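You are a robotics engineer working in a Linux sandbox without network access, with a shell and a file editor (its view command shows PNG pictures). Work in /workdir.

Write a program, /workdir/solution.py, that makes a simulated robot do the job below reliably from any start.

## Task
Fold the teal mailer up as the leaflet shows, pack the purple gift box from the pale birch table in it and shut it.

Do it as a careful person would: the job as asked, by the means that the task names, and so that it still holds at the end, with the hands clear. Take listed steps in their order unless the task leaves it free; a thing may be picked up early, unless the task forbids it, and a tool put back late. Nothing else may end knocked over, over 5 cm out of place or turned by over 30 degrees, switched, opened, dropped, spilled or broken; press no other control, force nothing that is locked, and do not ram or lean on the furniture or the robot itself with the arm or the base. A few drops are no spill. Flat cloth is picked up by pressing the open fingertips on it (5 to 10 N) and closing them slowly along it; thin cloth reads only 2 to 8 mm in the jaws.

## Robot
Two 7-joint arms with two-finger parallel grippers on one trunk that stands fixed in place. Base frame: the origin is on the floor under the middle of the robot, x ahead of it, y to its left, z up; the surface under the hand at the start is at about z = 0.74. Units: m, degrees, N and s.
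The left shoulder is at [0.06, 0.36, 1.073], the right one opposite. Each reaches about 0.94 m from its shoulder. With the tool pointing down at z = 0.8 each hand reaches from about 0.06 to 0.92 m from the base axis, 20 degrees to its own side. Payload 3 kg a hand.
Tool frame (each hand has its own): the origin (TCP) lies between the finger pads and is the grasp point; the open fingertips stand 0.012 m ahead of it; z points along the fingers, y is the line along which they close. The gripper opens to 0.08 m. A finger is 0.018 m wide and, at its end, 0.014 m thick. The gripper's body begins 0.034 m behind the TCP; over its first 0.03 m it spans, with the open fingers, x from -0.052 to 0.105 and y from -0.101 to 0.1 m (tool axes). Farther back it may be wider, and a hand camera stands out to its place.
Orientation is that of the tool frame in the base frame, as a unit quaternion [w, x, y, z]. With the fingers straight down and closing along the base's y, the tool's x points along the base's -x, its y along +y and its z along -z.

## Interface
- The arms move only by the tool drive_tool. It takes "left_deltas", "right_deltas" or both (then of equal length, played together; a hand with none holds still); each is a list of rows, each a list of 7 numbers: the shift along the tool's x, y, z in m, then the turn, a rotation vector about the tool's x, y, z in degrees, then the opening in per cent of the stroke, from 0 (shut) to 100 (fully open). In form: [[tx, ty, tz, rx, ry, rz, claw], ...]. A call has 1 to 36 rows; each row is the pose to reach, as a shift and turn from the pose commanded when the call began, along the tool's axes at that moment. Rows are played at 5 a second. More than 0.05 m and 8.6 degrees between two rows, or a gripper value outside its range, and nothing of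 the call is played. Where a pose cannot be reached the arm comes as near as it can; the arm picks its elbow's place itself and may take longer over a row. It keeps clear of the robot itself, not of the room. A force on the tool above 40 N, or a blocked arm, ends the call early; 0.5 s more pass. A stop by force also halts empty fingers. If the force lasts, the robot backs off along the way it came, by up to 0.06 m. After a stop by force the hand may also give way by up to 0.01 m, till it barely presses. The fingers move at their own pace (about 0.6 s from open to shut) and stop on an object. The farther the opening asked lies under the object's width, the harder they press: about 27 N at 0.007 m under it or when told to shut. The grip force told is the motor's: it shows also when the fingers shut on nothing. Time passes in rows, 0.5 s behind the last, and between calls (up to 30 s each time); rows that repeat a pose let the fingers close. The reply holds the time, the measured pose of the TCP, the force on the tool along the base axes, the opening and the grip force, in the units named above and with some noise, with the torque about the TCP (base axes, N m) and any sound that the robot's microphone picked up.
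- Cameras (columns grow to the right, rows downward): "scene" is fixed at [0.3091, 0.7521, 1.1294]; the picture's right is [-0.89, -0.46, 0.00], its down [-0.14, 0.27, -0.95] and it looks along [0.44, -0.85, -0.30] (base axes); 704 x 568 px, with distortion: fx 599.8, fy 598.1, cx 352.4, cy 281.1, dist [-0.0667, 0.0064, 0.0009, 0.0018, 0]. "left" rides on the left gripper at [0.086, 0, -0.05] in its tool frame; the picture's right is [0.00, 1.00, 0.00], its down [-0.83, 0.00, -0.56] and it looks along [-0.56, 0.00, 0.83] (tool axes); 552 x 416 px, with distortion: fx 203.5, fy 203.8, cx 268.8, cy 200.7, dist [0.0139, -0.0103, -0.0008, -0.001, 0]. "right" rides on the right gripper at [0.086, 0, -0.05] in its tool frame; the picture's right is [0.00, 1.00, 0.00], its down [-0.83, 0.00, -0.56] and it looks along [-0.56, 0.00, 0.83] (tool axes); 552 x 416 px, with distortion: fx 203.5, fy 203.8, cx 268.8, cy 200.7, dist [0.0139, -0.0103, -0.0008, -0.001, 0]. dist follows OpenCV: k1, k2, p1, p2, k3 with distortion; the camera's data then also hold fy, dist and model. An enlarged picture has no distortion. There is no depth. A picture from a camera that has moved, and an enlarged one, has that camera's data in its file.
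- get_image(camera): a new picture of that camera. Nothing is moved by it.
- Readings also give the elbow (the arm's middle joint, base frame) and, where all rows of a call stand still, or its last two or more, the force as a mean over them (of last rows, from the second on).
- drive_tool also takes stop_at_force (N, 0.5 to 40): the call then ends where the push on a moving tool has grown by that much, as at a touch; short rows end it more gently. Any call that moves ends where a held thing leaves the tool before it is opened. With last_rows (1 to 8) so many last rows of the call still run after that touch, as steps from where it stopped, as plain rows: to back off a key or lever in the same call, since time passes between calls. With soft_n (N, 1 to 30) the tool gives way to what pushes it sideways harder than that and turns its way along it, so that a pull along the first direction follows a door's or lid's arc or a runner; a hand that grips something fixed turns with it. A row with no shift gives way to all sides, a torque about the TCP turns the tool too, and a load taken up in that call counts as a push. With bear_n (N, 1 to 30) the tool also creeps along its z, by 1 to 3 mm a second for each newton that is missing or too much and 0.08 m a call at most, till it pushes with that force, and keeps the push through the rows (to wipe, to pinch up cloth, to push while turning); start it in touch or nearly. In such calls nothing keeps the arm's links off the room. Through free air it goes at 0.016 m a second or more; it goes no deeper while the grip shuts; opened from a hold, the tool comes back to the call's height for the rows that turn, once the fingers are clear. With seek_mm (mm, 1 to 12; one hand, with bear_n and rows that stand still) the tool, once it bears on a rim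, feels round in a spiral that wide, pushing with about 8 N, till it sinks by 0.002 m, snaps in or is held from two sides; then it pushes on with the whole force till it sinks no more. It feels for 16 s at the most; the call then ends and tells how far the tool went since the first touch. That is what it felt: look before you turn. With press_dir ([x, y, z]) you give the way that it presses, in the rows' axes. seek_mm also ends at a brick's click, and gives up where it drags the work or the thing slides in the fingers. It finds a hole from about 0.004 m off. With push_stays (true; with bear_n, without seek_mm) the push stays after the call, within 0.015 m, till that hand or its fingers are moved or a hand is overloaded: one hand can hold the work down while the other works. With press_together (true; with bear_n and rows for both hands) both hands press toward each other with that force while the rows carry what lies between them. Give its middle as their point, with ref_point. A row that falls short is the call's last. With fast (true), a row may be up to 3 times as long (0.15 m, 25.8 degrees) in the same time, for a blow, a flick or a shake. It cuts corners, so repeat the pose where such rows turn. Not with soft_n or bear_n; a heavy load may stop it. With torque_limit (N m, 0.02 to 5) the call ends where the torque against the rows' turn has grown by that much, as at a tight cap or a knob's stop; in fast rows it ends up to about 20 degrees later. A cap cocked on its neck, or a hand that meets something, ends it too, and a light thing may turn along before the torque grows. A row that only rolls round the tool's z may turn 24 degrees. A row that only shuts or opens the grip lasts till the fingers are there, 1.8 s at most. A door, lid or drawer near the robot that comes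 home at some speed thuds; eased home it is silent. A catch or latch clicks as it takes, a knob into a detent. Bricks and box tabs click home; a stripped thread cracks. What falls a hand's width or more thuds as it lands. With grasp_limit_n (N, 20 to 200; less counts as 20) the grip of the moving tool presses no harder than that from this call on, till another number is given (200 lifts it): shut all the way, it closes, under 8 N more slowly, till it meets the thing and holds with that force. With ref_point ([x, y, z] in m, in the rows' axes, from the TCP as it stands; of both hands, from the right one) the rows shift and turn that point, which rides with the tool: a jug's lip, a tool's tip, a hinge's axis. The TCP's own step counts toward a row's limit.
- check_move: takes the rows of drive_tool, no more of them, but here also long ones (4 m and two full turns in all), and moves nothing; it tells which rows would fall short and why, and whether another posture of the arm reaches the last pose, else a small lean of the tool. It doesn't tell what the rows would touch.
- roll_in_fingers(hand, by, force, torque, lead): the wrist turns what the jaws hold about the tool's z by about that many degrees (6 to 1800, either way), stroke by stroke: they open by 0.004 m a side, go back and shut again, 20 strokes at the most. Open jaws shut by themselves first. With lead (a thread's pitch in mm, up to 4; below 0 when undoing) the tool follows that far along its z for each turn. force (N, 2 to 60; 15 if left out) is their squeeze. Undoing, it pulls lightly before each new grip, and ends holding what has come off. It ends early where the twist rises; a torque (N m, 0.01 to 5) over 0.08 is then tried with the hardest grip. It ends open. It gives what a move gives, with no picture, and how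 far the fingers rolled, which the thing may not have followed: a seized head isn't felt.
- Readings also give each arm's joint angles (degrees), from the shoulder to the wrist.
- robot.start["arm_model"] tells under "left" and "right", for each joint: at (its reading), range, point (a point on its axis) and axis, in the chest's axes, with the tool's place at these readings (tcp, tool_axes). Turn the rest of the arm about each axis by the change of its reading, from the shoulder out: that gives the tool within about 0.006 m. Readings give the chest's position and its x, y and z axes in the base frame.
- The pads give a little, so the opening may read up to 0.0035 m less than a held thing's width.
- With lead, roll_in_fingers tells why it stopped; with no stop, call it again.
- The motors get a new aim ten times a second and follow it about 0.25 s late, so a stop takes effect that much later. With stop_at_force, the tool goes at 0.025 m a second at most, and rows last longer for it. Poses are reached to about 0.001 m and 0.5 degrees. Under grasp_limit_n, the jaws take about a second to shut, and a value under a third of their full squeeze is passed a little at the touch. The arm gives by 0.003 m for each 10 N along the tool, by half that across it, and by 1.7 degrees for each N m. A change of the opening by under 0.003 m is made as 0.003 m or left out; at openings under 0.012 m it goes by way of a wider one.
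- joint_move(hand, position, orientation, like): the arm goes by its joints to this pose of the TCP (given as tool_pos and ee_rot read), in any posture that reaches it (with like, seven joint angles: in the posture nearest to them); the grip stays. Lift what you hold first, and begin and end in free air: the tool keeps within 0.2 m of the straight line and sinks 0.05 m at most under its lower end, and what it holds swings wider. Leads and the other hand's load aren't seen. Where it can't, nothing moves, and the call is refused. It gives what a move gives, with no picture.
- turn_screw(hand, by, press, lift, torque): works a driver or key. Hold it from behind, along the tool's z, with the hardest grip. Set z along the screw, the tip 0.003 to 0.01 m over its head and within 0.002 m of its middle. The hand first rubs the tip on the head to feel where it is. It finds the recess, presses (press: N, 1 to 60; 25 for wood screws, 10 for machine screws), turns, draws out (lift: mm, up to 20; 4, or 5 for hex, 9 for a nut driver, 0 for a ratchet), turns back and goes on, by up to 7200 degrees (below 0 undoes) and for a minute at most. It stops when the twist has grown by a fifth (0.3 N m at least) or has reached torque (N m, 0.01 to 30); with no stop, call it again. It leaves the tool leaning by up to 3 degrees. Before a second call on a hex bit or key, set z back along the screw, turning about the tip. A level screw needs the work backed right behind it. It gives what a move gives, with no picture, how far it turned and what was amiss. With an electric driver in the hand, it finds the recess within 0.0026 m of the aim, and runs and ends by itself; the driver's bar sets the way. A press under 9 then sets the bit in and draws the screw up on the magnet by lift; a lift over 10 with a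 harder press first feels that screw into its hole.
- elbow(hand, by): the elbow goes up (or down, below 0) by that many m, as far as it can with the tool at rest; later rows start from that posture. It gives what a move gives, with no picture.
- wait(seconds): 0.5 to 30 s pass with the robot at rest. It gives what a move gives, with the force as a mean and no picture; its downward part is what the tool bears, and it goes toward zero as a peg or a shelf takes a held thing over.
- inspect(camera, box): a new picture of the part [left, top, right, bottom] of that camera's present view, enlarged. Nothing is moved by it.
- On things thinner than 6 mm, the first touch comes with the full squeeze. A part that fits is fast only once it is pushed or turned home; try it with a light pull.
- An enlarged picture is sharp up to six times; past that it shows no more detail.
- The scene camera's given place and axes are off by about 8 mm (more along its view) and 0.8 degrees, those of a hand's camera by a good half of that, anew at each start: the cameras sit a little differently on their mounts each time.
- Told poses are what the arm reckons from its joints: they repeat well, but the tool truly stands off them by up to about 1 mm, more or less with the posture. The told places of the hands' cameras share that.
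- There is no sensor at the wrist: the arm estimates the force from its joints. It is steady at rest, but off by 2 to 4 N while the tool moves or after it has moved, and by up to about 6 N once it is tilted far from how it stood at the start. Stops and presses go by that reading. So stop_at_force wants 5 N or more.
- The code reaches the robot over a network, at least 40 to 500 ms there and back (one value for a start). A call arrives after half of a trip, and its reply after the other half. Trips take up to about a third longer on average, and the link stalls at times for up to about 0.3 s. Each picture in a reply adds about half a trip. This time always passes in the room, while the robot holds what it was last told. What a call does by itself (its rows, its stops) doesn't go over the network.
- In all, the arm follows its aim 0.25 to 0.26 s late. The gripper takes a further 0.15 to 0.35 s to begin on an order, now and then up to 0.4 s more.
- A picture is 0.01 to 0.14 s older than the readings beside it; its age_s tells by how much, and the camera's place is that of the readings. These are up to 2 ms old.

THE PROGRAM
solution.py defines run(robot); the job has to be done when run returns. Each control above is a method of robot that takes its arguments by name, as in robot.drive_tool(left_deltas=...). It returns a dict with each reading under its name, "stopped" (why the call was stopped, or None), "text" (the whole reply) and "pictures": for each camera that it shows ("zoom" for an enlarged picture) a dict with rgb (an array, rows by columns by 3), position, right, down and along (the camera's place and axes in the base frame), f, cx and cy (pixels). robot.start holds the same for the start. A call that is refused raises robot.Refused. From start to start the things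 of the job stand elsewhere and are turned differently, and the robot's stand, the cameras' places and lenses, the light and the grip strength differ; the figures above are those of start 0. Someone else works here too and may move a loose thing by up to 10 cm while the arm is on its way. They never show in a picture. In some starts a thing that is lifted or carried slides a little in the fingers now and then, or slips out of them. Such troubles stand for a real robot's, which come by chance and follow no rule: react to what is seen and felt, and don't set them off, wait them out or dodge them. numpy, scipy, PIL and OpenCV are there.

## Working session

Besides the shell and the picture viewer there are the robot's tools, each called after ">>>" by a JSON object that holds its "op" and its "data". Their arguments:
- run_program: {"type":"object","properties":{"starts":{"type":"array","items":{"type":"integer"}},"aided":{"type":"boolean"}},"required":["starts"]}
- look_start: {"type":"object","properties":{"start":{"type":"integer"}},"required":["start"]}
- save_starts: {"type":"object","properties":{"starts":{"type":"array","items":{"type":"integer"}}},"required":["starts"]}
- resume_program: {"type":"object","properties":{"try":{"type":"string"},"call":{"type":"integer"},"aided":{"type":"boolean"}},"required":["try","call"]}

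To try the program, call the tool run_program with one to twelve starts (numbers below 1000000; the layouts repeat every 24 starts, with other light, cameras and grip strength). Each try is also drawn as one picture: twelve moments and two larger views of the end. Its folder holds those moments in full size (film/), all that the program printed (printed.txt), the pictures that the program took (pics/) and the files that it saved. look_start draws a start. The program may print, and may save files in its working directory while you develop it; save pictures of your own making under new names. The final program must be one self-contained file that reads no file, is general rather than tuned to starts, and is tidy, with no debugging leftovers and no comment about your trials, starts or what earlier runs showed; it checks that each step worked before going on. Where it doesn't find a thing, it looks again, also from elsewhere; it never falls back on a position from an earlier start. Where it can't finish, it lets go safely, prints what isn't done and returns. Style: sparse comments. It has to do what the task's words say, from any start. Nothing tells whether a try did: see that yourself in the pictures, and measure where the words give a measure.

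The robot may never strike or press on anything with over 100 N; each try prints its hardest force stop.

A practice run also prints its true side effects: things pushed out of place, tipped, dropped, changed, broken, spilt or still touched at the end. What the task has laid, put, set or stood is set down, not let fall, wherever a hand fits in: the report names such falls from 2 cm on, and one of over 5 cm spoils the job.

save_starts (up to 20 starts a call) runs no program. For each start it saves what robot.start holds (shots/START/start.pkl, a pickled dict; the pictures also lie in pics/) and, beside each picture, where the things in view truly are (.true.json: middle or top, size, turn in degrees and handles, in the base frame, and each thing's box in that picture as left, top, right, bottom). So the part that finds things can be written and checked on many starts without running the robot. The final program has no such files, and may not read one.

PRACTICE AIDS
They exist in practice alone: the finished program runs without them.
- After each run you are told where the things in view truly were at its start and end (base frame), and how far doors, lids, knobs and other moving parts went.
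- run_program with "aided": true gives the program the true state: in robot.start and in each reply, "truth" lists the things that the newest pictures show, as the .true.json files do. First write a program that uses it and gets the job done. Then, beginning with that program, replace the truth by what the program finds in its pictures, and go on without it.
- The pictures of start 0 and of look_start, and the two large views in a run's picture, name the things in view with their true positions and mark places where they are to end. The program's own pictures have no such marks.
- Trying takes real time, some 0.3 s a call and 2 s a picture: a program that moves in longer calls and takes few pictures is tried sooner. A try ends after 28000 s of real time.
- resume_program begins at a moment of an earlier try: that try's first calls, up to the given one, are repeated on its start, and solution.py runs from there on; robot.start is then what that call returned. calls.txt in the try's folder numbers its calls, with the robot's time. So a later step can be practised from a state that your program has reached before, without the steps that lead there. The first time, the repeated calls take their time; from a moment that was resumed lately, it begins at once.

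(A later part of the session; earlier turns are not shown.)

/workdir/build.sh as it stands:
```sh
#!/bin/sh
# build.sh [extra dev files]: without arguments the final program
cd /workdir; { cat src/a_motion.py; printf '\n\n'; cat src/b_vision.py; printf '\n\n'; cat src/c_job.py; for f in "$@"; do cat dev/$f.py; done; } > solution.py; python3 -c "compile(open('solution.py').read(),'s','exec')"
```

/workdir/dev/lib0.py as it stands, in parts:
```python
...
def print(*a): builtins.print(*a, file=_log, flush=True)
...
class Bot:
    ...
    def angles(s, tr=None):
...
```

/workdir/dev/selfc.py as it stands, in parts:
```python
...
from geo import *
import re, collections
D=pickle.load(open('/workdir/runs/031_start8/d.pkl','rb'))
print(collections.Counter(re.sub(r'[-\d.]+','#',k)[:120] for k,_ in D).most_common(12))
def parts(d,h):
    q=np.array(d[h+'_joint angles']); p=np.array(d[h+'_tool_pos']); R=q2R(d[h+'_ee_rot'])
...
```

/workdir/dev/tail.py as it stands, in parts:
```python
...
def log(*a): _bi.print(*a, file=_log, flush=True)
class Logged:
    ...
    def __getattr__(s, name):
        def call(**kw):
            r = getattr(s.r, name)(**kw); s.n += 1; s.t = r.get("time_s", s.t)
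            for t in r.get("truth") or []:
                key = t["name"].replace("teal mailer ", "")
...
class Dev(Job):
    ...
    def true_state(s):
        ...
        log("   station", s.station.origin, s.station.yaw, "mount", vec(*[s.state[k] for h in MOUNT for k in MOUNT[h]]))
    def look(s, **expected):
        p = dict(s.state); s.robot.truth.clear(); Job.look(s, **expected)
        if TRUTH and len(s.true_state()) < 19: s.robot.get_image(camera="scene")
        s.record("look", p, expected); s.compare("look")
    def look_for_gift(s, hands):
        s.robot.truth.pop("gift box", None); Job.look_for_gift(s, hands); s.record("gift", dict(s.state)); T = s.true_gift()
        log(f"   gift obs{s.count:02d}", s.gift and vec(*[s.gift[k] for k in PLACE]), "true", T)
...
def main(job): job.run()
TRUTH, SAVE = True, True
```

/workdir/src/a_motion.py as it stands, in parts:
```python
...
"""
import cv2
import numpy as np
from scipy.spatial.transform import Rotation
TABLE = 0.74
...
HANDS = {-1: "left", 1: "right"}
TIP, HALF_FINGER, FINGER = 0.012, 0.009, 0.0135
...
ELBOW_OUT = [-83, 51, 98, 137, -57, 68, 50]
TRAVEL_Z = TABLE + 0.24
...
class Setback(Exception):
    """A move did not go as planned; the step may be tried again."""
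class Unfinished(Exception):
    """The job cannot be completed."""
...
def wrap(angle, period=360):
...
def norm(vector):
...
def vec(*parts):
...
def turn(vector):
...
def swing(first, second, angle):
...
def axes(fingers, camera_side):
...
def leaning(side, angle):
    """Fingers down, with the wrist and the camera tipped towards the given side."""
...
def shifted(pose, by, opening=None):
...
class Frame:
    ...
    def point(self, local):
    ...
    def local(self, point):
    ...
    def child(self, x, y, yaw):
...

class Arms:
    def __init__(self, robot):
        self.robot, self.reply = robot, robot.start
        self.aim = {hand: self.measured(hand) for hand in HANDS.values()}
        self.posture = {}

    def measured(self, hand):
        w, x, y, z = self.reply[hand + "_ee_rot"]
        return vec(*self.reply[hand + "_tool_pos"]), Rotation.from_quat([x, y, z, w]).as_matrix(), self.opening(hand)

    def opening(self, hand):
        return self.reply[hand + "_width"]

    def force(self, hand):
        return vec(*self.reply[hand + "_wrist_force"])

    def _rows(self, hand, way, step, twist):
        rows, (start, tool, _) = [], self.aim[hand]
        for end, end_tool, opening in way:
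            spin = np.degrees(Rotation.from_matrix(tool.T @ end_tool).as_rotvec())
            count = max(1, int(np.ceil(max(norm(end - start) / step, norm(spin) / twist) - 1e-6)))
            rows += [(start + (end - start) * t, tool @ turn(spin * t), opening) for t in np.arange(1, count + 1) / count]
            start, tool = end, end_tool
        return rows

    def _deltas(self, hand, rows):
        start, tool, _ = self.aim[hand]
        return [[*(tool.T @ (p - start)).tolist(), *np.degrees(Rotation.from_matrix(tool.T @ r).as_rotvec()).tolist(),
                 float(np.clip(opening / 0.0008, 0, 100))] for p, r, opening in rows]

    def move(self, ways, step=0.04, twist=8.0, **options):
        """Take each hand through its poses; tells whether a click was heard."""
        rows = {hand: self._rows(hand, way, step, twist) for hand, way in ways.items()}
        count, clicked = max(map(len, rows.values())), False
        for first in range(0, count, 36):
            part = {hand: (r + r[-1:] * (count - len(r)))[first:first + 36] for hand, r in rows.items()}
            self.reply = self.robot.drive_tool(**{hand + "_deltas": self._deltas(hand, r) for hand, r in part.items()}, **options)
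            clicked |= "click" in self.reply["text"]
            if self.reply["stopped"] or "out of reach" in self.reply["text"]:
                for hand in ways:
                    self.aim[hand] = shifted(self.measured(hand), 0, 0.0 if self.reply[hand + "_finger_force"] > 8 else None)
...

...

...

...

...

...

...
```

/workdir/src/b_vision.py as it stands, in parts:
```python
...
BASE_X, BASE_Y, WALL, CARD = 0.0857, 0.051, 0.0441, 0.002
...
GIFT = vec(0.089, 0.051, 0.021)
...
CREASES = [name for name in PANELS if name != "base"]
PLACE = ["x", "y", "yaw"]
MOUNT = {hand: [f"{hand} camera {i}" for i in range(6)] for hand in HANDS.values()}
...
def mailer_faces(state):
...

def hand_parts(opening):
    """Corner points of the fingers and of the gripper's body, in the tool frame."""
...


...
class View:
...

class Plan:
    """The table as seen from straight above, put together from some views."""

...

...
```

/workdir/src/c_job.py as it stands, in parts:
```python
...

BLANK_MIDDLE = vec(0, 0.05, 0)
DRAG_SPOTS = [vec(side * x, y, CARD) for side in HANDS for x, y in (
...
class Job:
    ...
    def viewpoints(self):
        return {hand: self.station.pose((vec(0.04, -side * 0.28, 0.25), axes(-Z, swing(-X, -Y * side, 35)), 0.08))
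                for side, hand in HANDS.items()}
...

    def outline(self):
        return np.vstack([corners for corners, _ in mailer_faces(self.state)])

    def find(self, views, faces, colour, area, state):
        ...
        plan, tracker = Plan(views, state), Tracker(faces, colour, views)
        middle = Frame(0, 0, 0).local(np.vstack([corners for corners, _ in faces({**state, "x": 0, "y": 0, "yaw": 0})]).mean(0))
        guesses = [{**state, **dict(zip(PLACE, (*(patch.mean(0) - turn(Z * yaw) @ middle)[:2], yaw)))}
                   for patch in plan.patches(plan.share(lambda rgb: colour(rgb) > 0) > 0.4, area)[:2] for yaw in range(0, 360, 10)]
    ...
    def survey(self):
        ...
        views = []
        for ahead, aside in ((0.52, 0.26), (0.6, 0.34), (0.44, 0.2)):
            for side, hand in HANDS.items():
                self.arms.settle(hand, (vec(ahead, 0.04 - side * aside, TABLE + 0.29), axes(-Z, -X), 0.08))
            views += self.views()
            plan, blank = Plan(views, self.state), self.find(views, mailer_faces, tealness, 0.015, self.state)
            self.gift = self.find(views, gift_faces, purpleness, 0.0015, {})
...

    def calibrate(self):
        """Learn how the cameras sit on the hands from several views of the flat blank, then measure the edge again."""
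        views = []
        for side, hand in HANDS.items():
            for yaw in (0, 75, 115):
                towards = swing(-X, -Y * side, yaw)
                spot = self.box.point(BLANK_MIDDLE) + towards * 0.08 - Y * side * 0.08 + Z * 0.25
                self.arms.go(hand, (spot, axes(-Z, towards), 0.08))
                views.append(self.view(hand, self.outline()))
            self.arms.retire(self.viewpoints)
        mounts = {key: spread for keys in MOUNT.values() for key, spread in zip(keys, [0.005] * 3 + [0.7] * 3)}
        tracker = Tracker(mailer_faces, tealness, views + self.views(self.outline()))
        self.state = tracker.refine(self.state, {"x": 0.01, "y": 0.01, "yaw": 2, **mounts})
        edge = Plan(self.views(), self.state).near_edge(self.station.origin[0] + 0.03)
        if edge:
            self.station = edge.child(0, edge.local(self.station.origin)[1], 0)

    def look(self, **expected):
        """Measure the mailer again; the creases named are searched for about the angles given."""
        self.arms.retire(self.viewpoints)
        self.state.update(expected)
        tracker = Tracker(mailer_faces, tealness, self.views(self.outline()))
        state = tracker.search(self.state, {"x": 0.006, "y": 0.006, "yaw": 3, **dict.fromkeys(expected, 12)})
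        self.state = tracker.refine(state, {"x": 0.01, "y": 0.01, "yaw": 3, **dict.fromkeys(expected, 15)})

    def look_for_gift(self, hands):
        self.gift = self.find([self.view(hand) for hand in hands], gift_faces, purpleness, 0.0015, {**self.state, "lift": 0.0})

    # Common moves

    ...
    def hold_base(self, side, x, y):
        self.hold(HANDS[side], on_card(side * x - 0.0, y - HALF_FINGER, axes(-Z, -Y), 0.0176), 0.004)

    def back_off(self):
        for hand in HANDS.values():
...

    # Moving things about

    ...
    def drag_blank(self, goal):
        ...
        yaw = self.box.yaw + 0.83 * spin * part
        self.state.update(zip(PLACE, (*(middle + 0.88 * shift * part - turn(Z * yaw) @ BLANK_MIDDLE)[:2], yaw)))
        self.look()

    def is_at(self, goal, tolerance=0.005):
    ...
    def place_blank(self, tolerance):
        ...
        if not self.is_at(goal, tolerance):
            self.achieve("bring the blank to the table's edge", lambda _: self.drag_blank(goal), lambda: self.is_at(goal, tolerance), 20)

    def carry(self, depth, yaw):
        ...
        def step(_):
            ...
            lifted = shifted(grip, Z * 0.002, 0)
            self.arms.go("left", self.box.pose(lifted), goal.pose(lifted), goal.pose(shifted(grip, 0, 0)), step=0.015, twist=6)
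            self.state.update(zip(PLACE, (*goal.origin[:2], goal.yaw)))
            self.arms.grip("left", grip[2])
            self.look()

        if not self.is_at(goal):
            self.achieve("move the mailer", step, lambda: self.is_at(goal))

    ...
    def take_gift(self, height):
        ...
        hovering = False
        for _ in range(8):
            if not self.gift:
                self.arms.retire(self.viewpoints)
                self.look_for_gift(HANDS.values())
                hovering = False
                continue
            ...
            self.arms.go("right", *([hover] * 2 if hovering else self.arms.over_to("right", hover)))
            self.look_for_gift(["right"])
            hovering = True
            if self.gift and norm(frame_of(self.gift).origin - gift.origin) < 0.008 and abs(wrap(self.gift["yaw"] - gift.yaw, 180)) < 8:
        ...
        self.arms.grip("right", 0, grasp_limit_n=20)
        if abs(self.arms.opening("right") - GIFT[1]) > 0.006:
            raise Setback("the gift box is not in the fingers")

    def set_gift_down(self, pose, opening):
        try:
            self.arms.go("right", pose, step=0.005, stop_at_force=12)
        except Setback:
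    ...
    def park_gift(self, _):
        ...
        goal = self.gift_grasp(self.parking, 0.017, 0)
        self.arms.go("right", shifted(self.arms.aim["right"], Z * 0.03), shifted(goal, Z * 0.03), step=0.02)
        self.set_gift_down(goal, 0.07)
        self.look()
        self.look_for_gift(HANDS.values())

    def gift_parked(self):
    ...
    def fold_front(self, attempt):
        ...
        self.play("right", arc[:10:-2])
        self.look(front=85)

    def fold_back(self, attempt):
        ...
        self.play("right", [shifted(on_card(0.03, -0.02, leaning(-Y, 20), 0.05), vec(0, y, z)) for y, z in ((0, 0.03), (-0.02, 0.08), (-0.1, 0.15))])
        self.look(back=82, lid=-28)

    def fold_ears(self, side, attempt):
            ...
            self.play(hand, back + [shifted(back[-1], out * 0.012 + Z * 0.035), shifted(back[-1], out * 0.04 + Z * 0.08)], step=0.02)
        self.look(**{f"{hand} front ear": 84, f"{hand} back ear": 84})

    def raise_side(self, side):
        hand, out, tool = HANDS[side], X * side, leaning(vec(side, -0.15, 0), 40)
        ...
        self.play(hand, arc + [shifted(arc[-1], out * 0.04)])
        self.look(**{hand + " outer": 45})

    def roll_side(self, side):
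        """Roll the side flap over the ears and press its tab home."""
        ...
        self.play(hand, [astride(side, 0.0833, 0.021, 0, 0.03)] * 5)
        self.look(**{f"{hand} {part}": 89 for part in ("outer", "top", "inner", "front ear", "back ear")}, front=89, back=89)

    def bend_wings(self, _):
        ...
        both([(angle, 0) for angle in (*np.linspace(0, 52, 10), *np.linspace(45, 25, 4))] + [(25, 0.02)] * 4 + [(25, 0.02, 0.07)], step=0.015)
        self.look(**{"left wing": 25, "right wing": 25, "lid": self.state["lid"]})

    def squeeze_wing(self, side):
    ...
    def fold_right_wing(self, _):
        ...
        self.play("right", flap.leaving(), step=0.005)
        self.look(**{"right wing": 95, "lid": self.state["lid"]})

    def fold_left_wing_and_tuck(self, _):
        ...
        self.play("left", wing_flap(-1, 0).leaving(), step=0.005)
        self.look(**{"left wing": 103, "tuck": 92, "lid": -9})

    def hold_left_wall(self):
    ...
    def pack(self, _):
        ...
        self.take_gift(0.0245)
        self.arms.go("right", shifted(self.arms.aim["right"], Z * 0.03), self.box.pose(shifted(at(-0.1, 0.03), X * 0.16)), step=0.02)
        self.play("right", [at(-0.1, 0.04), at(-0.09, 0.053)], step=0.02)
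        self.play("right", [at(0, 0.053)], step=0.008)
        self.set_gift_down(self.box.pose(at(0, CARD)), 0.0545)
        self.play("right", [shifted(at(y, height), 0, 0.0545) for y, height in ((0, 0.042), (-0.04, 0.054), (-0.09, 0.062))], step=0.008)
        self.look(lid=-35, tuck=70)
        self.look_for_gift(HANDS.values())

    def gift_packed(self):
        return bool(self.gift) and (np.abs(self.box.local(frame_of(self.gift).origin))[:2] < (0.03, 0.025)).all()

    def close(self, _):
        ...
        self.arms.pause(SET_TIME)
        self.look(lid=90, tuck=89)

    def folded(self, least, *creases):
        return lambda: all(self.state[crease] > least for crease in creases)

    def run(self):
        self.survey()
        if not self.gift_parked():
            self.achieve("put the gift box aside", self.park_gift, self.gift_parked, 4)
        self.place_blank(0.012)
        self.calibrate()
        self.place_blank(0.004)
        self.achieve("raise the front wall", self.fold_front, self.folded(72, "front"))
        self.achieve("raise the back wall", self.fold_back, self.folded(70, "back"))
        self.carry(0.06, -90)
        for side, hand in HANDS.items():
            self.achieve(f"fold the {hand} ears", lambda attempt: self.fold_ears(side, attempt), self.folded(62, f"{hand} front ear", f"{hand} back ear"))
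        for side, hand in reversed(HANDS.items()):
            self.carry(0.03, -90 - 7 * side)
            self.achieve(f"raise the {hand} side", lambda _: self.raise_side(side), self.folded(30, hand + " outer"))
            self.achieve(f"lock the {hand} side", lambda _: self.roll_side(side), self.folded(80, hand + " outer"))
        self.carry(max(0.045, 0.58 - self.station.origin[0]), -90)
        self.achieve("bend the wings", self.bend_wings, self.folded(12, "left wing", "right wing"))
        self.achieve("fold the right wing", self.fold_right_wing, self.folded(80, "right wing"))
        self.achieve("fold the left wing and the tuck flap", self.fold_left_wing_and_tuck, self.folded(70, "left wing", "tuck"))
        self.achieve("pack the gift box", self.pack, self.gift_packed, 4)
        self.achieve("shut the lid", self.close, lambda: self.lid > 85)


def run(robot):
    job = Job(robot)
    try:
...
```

View /workdir/runs/056_start0/film.png

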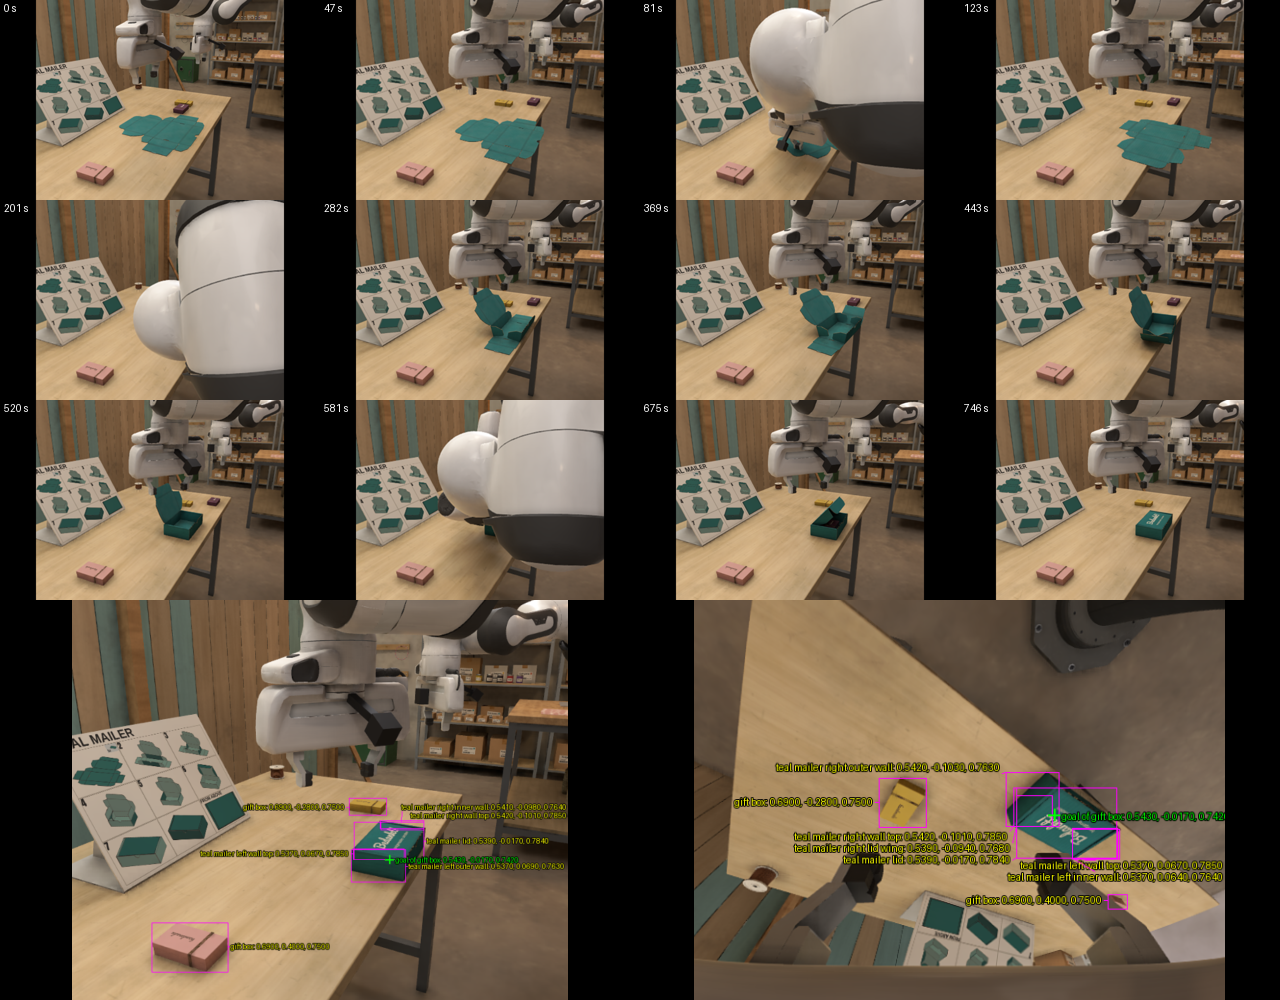

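```bash
cd /workdir; cat > dev/obs.py <<'E'
import sys, pickle, glob, time, warnings
warnings.simplefilter('ignore')
exec(open('/workdir/src/a_motion.py').read() + '\n' + open('/workdir/src/b_vision.py').read() + '\n' + open('/workdir/src/c_job.py').read())
from PIL import Image
def load(path):
    o = pickle.load(open(path, 'rb')); vs = []
    for d in o['views']:
        pic = dict(rgb=d['rgb'], position=d['centre'], right=d['axes'][0], down=d['axes'][1], along=d['axes'][2], f=d['focal'][0], fy=d['focal'][1], cx=d['middle'][0], cy=d['middle'][1], dist=d['lens'])
        v = View(pic, d['hand'], (d['tcp'], d['tool'], d['opening'])); v.raw = d['rgb']; vs.append(v)
    o['views'] = vs; return o
def overlay(v, faces, state, gain=1.0, col=(255, 255, 0)):
    im = np.ascontiguousarray(np.clip(v.raw * gain, 0, 255).astype(np.uint8))
    if state:
        cs, _ = cv2.findContours(v.paint(faces(state), state), cv2.RETR_LIST, cv2.CHAIN_APPROX_NONE); cv2.drawContours(im, cs, -1, col, 1)
    return im
def sheet(ims, cols=4, w=400):
    ims = [cv2.resize(i, (w, w * 416 // 552), interpolation=cv2.INTER_AREA) for i in ims]; ims += [0 * ims[0]] * (-len(ims) % cols)
    Image.fromarray(np.vstack([np.hstack(ims[i:i + cols]) for i in range(0, len(ims), cols)])).save('/workdir/tmp/m.png')
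def abbr(k): return "".join(w[0] for w in k.split()) if " " in k else k[:2]
if __name__ == '__main__':
    ims = []
    for a in sys.argv[3:]:
        r, ns = a.split(':')
        for n in ns.split(','):
            o = load(glob.glob(f'/workdir/runs/{r}*/obs{int(n):02d}.pkl')[0] if '_' not in r else f'/workdir/runs/{r}/obs{int(n):02d}.pkl')
            for v in o['views']:
                ims.append(overlay(v, gift_faces, o['gift']) if o['kind'] == 'gift' else overlay(v, mailer_faces, o['got'], 1.2))
    sheet(ims, int(sys.argv[1]), int(sys.argv[2]))
E
python3 dev/obs.py 4 400 056:13,16,18,19,24,26,28,32; du -sh runs/056_start0; df -h /workdir | tail -1; python3 -c "
import pickle;o=pickle.load(open('runs/056_start0/obs26.pkl','rb'));print([(v['rgb'].shape,v['focal'],v['middle']) for v in o['views']])"
```

```text
85M	runs/056_start0
/dev/vda        252G  2.4G   79G   3% /
[((417, 552, 3), array([484., 484.]), array([517.9,  40. ])), ((417, 552, 3), array([482.8, 482.8]), array([27.8, 50.3]))]
```

View /workdir/tmp/m.png

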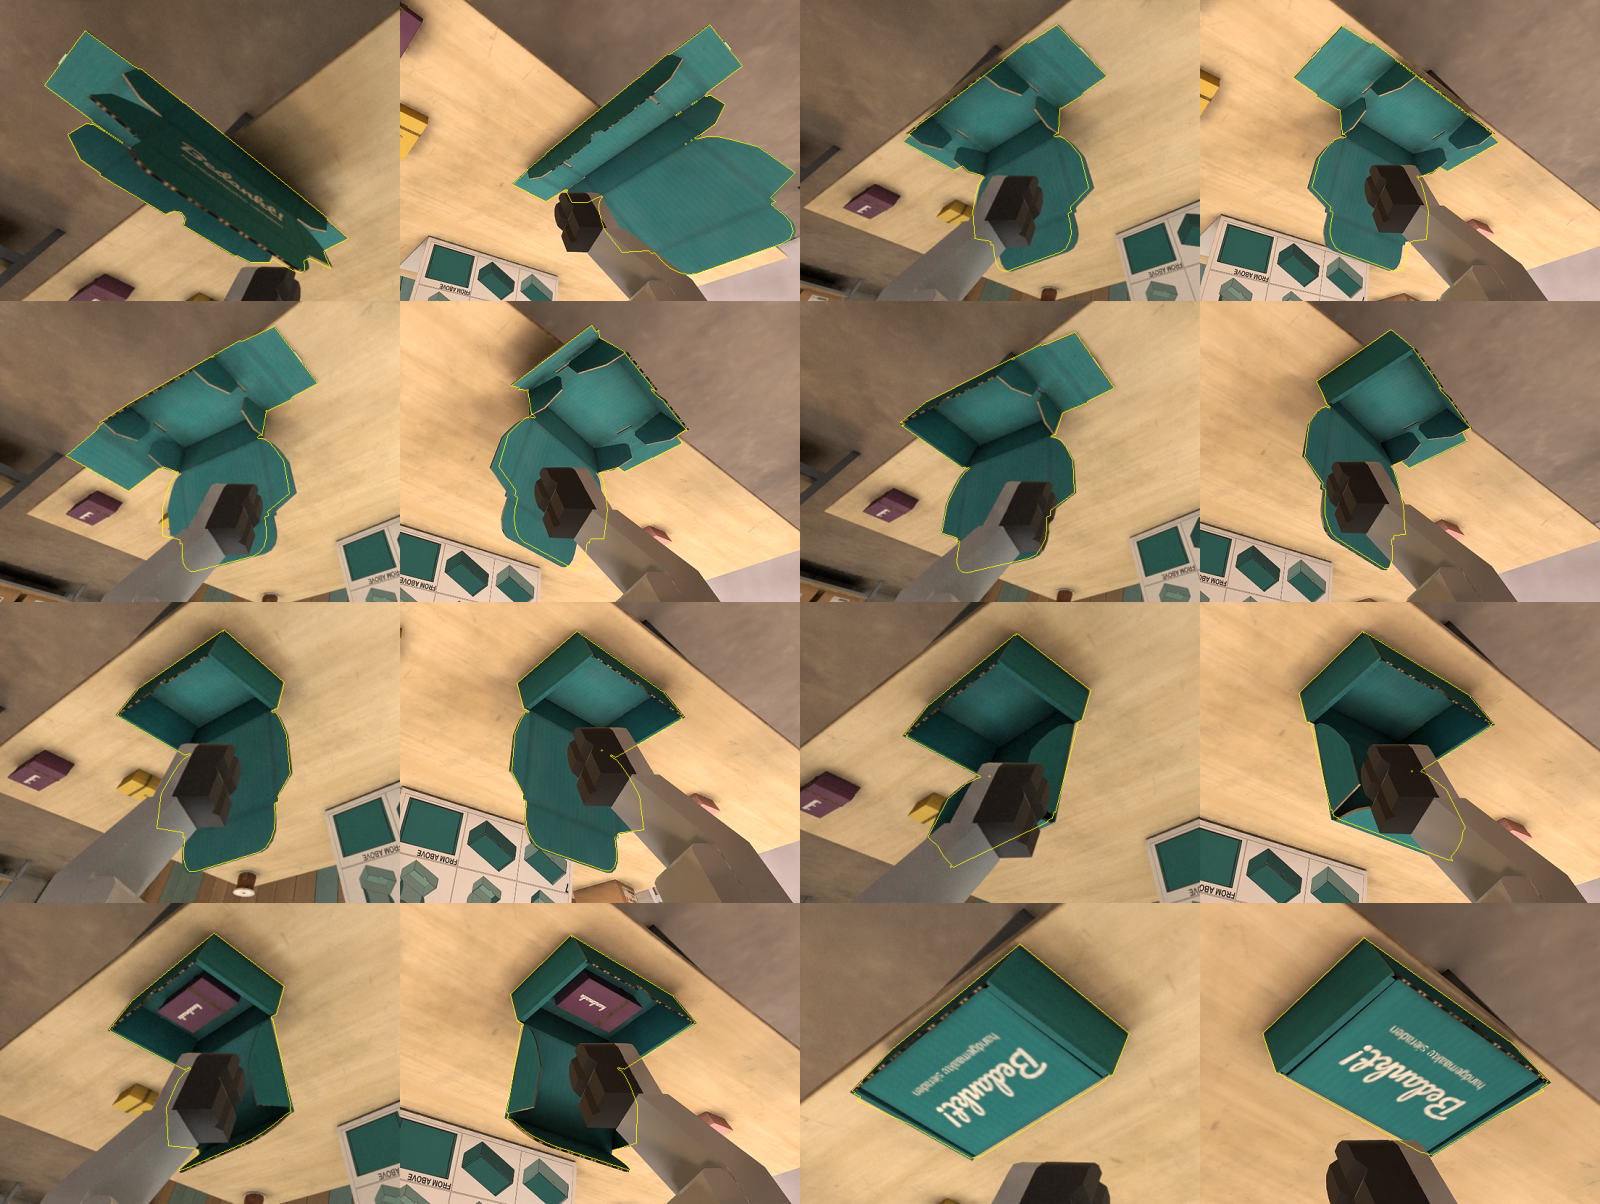

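```bash
cd /workdir; python3 - <<'E'
p='src/a_motion.py'; s=open(p).read()
s=s.replace('import cv2\n','import re\n\nimport cv2\n')
a=s.index('class Arms:'); 
s=s[:a]+'''class Arms:
    """Keeps each hand's aim apart from the pose that the robot has as commanded, which a stop resets."""

    def __init__(self, robot):
        self.robot, self.reply = robot, robot.start
        self.aim = {hand: self.measured(hand) for hand in HANDS.values()}
        self.commanded, self.posture = dict(self.aim), {}

    def measured(self, hand):
        w, x, y, z = self.reply[hand + "_ee_rot"]
        return vec(*self.reply[hand + "_tool_pos"]), Rotation.from_quat([x, y, z, w]).as_matrix(), self.opening(hand)

    def opening(self, hand):
        return self.reply[hand + "_width"]

    def gripping(self, hand):
        return self.reply[hand + "_finger_force"] > 8

    def force(self, hand):
        return vec(*self.reply[hand + "_wrist_force"])

    def _rows(self, hand, way, step, twist):
        rows, (start, tool, _) = [], self.commanded[hand]
        for end, end_tool, opening in way:
            spin = np.degrees(Rotation.from_matrix(tool.T @ end_tool).as_rotvec())
            count = max(1, int(np.ceil(max(norm(end - start) / step, norm(spin) / twist) - 1e-6)))
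            rows += [(start + (end - start) * t, tool @ turn(spin * t), opening) for t in np.arange(1, count + 1) / count]
            start, tool = end, end_tool
        return rows

    def _deltas(self, hand, rows):
        start, tool, _ = self.commanded[hand]
        return [[*(tool.T @ (p - start)).tolist(), *np.degrees(Rotation.from_matrix(tool.T @ r).as_rotvec()).tolist(),
                 float(np.clip(opening / 0.0008, 0, 100))] for p, r, opening in rows]

    def move(self, ways, step=0.04, twist=8.0, carrying=False, **options):
        """Take each hand through its poses; tells whether a click was heard."""
        restore = {hand: [pose] for hand, pose in self.aim.items() if pose is not self.commanded[hand]}
        rows = {hand: self._rows(hand, way, step, twist) for hand, way in {**restore, **ways}.items()}
        count, clicked = max(map(len, rows.values())), False
        rows = {hand: r + r[-1:] * (count - len(r)) for hand, r in rows.items()}
        for first in range(0, count, 36):
            part = {hand: r[first:first + 36] for hand, r in rows.items()}
            self.reply = self.robot.drive_tool(**{hand + "_deltas": self._deltas(hand, r) for hand, r in part.items()}, **options)
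            clicked |= "click" in self.reply["text"]
            stopped = self.reply["stopped"] or ("out of reach" if "out of reach" in self.reply["text"] else None)
            if stopped:
                self.posture = {}
                self.commanded = {hand: shifted(self.measured(hand), 0, 0.0 if self.gripping(hand) else None) for hand in self.aim}
                self.aim.update({hand: self.commanded[hand] for hand in ways})
                slip = re.search(r"row (\\d+).*left the tool", stopped)
                if carrying or not slip:
                    raise Setback(stopped)
                played = min(first + int(slip[1]), count - 1)
                return self.move({hand: r[played:] for hand, r in rows.items()}, step, twist, **options) or clicked
            for hand, r in part.items():
                self.aim[hand] = self.commanded[hand] = r[-1]
        return clicked

    def go(self, hand, *way, **options):
        return self.move({hand: way}, **options)

    def over_to(self, hand, pose):
        """The way to a pose by the travelling height, with a short stop at its end."""
        here = self.aim[hand]
        above = [shifted(p, Z * max(0, TRAVEL_Z - p[0][2])) for p in (here, pose)]
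        return [*above, above[1], pose, pose]

    def grip(self, hand, opening, **options):
        self.go(hand, *[shifted(self.aim[hand], 0, opening)] * 6, **options)

    def pause(self, seconds):
        self.reply = self.robot.wait(seconds=seconds)

    def settle(self, hand, pose):
        """Reach a pose with the elbow out, so that the arms keep clear of each other."""
        x, y, z, w = Rotation.from_matrix(pose[1]).as_quat()
        self.reply = self.robot.joint_move(hand=hand, position=pose[0].tolist(), orientation=[w, x, y, z], like=ELBOW_OUT)
        self.aim[hand] = self.commanded[hand] = pose[0], pose[1], self.aim[hand][2]
        self.posture[hand] = vec(*self.reply[hand + "_joint angles"])

    def retire(self, poses):
        self.move({hand: self.over_to(hand, pose)[:2] + [pose] for hand, pose in poses.items()})
        for hand, pose in poses.items():
            if hand not in self.posture or np.abs(self.reply[hand + "_joint angles"] - self.posture[hand]).max() > 15:
                self.settle(hand, pose)
'''
open(p,'w').write(s)

p='src/c_job.py'; s=open(p).read()
def rep(a,b,n=1):
    global s
    assert s.count(a)>=1,a
    s=s.replace(a,b)
rep('''(vec(0.04, -side * 0.28, 0.25), axes(-Z, swing(-X, -Y * side, 35)), 0.08))''','''(vec(0.04, -side * 0.25, 0.3), leaning(swing(-X, -Y * side, 60), 20), 0.08))''')
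rep('''    def outline(self):
        return np.vstack([corners for corners, _ in mailer_faces(self.state)])
''','''    def overview(self, ahead, aside):
        """Pictures of the whole table, taken with the fingers straight down."""
        self.arms.retire({hand: (vec(ahead, 0.04 - side * aside, TABLE + 0.29), axes(-Z, -X), 0.08) for side, hand in HANDS.items()})
        return self.views()
''')
rep('''        middle = Frame(0, 0, 0).local(np.vstack([corners for corners, _ in faces({**state, "x": 0, "y": 0, "yaw": 0})]).mean(0))
''','''        middle = corners_of(faces({**state, "x": 0, "y": 0, "yaw": 0})).mean(0)
''')
rep('''        for ahead, aside in ((0.52, 0.26), (0.6, 0.34), (0.44, 0.2)):
            for side, hand in HANDS.items():
                self.arms.settle(hand, (vec(ahead, 0.04 - side * aside, TABLE + 0.29), axes(-Z, -X), 0.08))
            views += self.views()
''','''        for place in OVERVIEWS:
            views += self.overview(*place)
''')
rep('''BLANK_MIDDLE =''','''OVERVIEWS = [(0.52, 0.26), (0.6, 0.34), (0.44, 0.2)]
BLANK_MIDDLE =''')
a=s.index('    def calibrate(self):'); b=s.index('    # Common moves')
s=s[:a]+'''    def calibrate(self):
        """Learn how the cameras sit on the hands from several views of the flat blank, then measure the edge again."""
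        outline, views, wide = corners_of(mailer_faces(self.state)), [], []
        for side, hand in HANDS.items():
            for yaw in (115, 60, 0):
                towards = swing(-X, -Y * side, yaw)
                self.arms.go(hand, (self.box.point(BLANK_MIDDLE) + towards * 0.08 - Y * side * 0.08 + Z * 0.25, axes(-Z, towards), 0.08))
                views.append(self.view(hand, outline))
            wide.append(self.view(hand))
            self.arms.retire(self.viewpoints)
        mounts = {key: spread for keys in MOUNT.values() for key, spread in zip(keys, [0.005] * 3 + [0.7] * 3)}
        tracker = Tracker(mailer_faces, tealness, views + self.views(outline))
        self.state = tracker.refine(self.state, {"x": 0.01, "y": 0.01, "yaw": 2, **mounts})
        edge = Plan(wide, self.state).near_edge(self.station.origin[0] + 0.03)
        if edge:
            self.station = edge.child(0, edge.local(self.station.origin)[1], 0)

    def look(self, expected):
        """Measure the mailer again after a step that should have changed it as expected, but may have done so only in part."""
        self.arms.retire(self.viewpoints)
        guesses = [{**self.state, **{key: value + (self.state[key] - value) * t for key, value in expected.items()}} for t in (0, 0.45, 1)]
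        views = self.views(corners_of([face for guess in guesses for face in mailer_faces(guess)]))
        state, agreement = fit_mailer(views, guesses, expected)
        self.state = state

    def look_for_gift(self, views):
        self.gift = self.find(views, gift_faces, purpleness, 0.0015, {**self.state, "lift": 0.0})

'''+s[b:]
rep('''on_card(side * x - 0.0, y - HALF_FINGER, axes(-Z, -Y), 0.0176), 0.004)''','''(vec(side * x, y, CARD + TIP), axes(-Z, -Y), 0.0176), 0.004)''')
a=s.index('    def back_off(self):'); b=s.index('    # Moving things about')
s=s[:a]+'''    def holds_gift(self):
        return self.arms.gripping("right") and abs(self.arms.opening("right") - GIFT[1]) < 0.006

    def back_off(self):
        """Put down what is held, let go and draw both hands back along their fingers."""
        if self.holds_gift():
            with suppress(Setback):
                self.arms.go("right", shifted(self.arms.aim["right"], Z * (TABLE + 0.017 - self.arms.aim["right"][0][2])),
                             step=0.005, stop_at_force=10)
        for hand in reversed(HANDS.values()):
            with suppress(Setback):
                if self.arms.aim[hand][0][2] < TRAVEL_Z - 0.02:
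                    if self.arms.opening(hand) > 0.001:
                        self.arms.grip(hand, min(0.08, self.arms.opening(hand) + 0.012), grasp_limit_n=200)
                    self.arms.go(hand, shifted(self.arms.aim[hand], self.arms.aim[hand][1][:, 2] * -0.05), step=0.01)

    def achieve(self, what, step, expected, done, tries=3):
        """Repeat a step until the pictures show that it worked."""
        for attempt in range(tries):
            try:
                foreseen = step(attempt)
            except Setback as setback:
                print(f"Setback while trying to {what}: {setback}")
                self.back_off()
                foreseen = None
            self.look(foreseen or expected)
            if done():
                return
        raise Unfinished(f"could not {what}")

    def fold(self, what, step, angles, **least):
        """A folding step: each crease has its usual angle and, if it is to be checked, the least that will do."""
        self.achieve(what, step, {crease: angle[0] for crease, angle in angles.items()},
                     lambda: all(self.state[crease] > angle[-1] for crease, angle in angles.items() if len(angle) > 1))

'''+s[b:]
rep('''        self.state.update(zip(PLACE, (*(middle + 0.88 * shift * part - turn(Z * yaw) @ BLANK_MIDDLE)[:2], yaw)))
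        self.look()
''','''        return dict(zip(PLACE, (*(middle + 0.88 * shift * part - turn(Z * yaw) @ BLANK_MIDDLE)[:2], yaw)))
''')
rep('''lambda _: self.drag_blank(goal), lambda: self.is_at(goal, tolerance), 20)''','''lambda _: self.drag_blank(goal), {}, lambda: self.is_at(goal, tolerance), 20)''')
rep('''step=0.015, twist=6)
            self.state.update(zip(PLACE, (*goal.origin[:2], goal.yaw)))
            self.arms.grip("left", grip[2])
            self.look()
''','''step=0.015, twist=6, carrying=True)
            self.arms.grip("left", grip[2])
''')
rep('''            self.achieve("move the mailer", step, lambda: self.is_at(goal))''','''            place = (*goal.origin[:2], self.box.yaw + wrap(goal.yaw - self.box.yaw))
            self.achieve("move the mailer", step, dict(zip(PLACE, place)), lambda: self.is_at(goal))''')
rep('''        for _ in range(8):
            if not self.gift:
                self.arms.retire(self.viewpoints)
                self.look_for_gift(HANDS.values())
''','''        for attempt in range(8):
            if not self.gift:
                self.look_for_gift(self.overview(*OVERVIEWS[attempt % 3]))
''')
rep('''            self.look_for_gift(["right"])
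            hovering''','''            self.look_for_gift([self.view("right")])
            hovering''')
rep('''        if abs(self.arms.opening("right") - GIFT[1]) > 0.006:
''','''        if not self.holds_gift():
''')
rep('''pose, step=0.005, stop_at_force=12)''','''pose, step=0.005, stop_at_force=12, carrying=True)''')
rep('''shifted(goal, Z * 0.03), step=0.02)
        self.set_gift_down(goal, 0.07)
        self.look()
        self.look_for_gift(HANDS.values())
''','''shifted(goal, Z * 0.03), step=0.02, carrying=True)
        self.set_gift_down(goal, 0.07)
        self.arms.go("right", shifted(goal, Z * 0.05, 0.078))
        self.look_for_gift([self.view("right")])
''')
for line in ('        self.look(front=85)\n','        self.look(back=82, lid=-28)\n','        self.look(**{f"{hand} front ear": 84, f"{hand} back ear": 84})\n','        self.look(**{hand + " outer": 45})\n',
  '        self.look(**{f"{hand} {part}": 89 for part in ("outer", "top", "inner", "front ear", "back ear")}, front=89, back=89)\n',
  '        self.look(**{"left wing": 25, "right wing": 25, "lid": self.state["lid"]})\n','        self.look(**{"right wing": 95, "lid": self.state["lid"]})\n','        self.look(**{"left wing": 103, "tuck": 92, "lid": -9})\n',
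  '        self.look(lid=-35, tuck=70)\n        self.look_for_gift(HANDS.values())\n','        self.look(lid=90, tuck=89)\n'): rep(line,'')
rep('''X * 0.16)), step=0.02)
        self.play("right", [at(-0.1, 0.04), at(-0.09, 0.053)], step=0.02)
        self.play("right", [at(0, 0.053)], step=0.008)''','''X * 0.16)), step=0.02, carrying=True)
        self.play("right", [at(-0.1, 0.04), at(-0.09, 0.053)], step=0.02, carrying=True)
        self.play("right", [at(0, 0.053)], step=0.008, carrying=True)''')
rep('''    def gift_packed(self):
''','''    def gift_packed(self):
        self.look_for_gift(self.views())
''')
a=s.index('    def folded(self'); b=s.index('def run(robot):')
s=s[:a]+'''    def run(self):
        self.survey()
        if not self.gift_parked():
            self.achieve("put the gift box aside", self.park_gift, {}, self.gift_parked, 4)
        self.place_blank(0.012)
        self.calibrate()
        self.place_blank(0.004)
        self.fold("raise the front wall", self.fold_front, {"front": (84, 70)})
        self.fold("raise the back wall", self.fold_back, {"back": (77, 66), "lid": (-23,)})
        self.carry(0.06, -90)
        for side, hand in HANDS.items():
            self.fold(f"fold the {hand} ears", partial(self.fold_ears, side), {f"{hand} front ear": (84, 62), f"{hand} back ear": (84, 62)})
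        for side, hand in reversed(HANDS.items()):
            self.carry(0.03, -90 - 7 * side)
            self.fold(f"raise the {hand} side", partial(self.raise_side, side), {hand + " outer": (42, 28)})
            locked = ["front", "back", *(f"{hand} {part}" for part in ("top", "inner", "front ear", "back ear"))]
            self.fold(f"lock the {hand} side", partial(self.roll_side, side), {hand + " outer": (89, 80), **dict.fromkeys(locked, (89,))})
        self.carry(max(0.045, 0.58 - self.station.origin[0]), -90)
        self.fold("bend the wings", self.bend_wings, {"left wing": (23, 10), "right wing": (23, 10)})
        self.fold("fold the right wing", self.fold_right_wing, {"right wing": (94, 78)})
        self.fold("fold the left wing and the tuck flap", self.fold_left_wing_and_tuck, {"left wing": (103, 78), "tuck": (92, 60), "lid": (-9,)})
        self.achieve("pack the gift box", self.pack, {"lid": -32, "tuck": 72}, self.gift_packed, 4)
        self.fold("shut the lid", self.close, {"lid": (90, 84), "tuck": (90,)})


'''+s[b:]
rep('def fold(self, what, step, angles, **least):','def fold(self, what, step, angles):')
rep('def raise_side(self, side):','def raise_side(self, side, _):'); rep('def roll_side(self, side):','def roll_side(self, side, _):')
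open(p,'w').write(s)

p='src/a_motion.py'; s=open(p).read()
rep('import re\n','import re\nfrom contextlib import suppress\nfrom functools import partial\n'); open(p,'w').write(s)
p='src/b_vision.py'; s=open(p).read()
rep('def hand_parts(opening):','''def corners_of(faces):
    return np.vstack([corners for corners, _ in faces])


def hand_parts(opening):''')
rep('class Plan:','''def fit_mailer(views, guesses, changed):
    """The state that fits best, starting from some guesses, and how well it fits."""
    tracker = Tracker(mailer_faces, tealness, views)
    creases = [key for key in changed if key in CREASES]
    found = [tracker.search(guess, {"x": 0.006, "y": 0.006, "yaw": 3, **dict.fromkeys(["lid", *creases], 8)}) for guess in guesses]
    loose = {**dict.fromkeys(("front", "back", "lid"), 4), **dict.fromkeys(creases, 10)}
    state = tracker.refine(max(found, key=tracker.overlap), {"x": 0.01, "y": 0.01, "yaw": 3, **loose})
    return state, tracker.agreement(state)


class Plan:''')
open(p,'w').write(s)
p='dev/tail.py'; s=open(p).read()
rep('def look(s, **expected):','def look(s, expected):'); rep('Job.look(s, **expected)','Job.look(s, expected)')
rep('''    def look_for_gift(s, hands):
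        s.robot.truth.pop("gift box", None); Job.look_for_gift(s, hands);''','''    def look_for_gift(s, views):
        Job.look_for_gift(s, views);''')
rep('if TRUTH and len(s.true_state()) < 19: s.robot.get_image(camera="scene")','''if TRUTH and len(s.true_state()) < 19:
            s.robot.get_image(camera="scene"); s.robot.inspect(camera="left", box=[0, 0, 552, 416])''')
rep('''            for t in r.get("truth") or []:''','''            for t in r.get("truth") or []:''')
open(p,'w').write(s)
E
python3 - <<'E'
import json,glob
# which things does the truth list in a zoomed picture?
import os; print(sorted(os.listdir('/workdir/runs/056_start0/pics'))[60:70])
E
./build.sh tail
```

```text
['082_zoom.json', '082_zoom.png', '084_zoom.json', '084_zoom.png', '086_zoom.json', '086_zoom.png', '087_zoom.json', '087_zoom.png', '088_left.json', '088_left.png']
```

```bash
cd /workdir; python3 - <<'E'
p='dev/tail.py'; s=open(p).read()
s=s.replace('''if TRUTH and len(s.true_state()) < 19:
            s.robot.get_image(camera="scene"); s.robot.inspect(camera="left", box=[0, 0, 552, 416])''','''if s.robot.truth and any(k in CREASES and k not in s.true_state() for k in [*expected, "lid"][:3]) and any(k in CREASES for k in expected):
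            P = corners_of(mailer_faces(s.state))[22:40].mean(0); v = s.start_views["left"]; pose = s.arms.measured("left")
            u = np.clip(v.project(v.tcp + (P - pose[0]) @ pose[1] @ v.tool.T, {}), 30, 380)
            s.robot.inspect(camera="left", box=[int(u[0]) - 16, int(u[1]) - 12, int(u[0]) + 16, int(u[1]) + 12])''')
s=s.replace('TRUTH, SAVE = True, True','TRUTH, SAVE = False, True')
open(p,'w').write(s)
E
./build.sh tail; cat > dev/lg.sh <<'E'
#!/bin/sh
for r in "$@"; do for d in /workdir/runs/$r*; do echo "#### $d"; grep -v '^#' $d/log.txt | sed 's/STATE.*//; s/np.float64//g' | cut -c1-230; done; done
E
chmod +x dev/lg.sh
```

```text
(no output)
```

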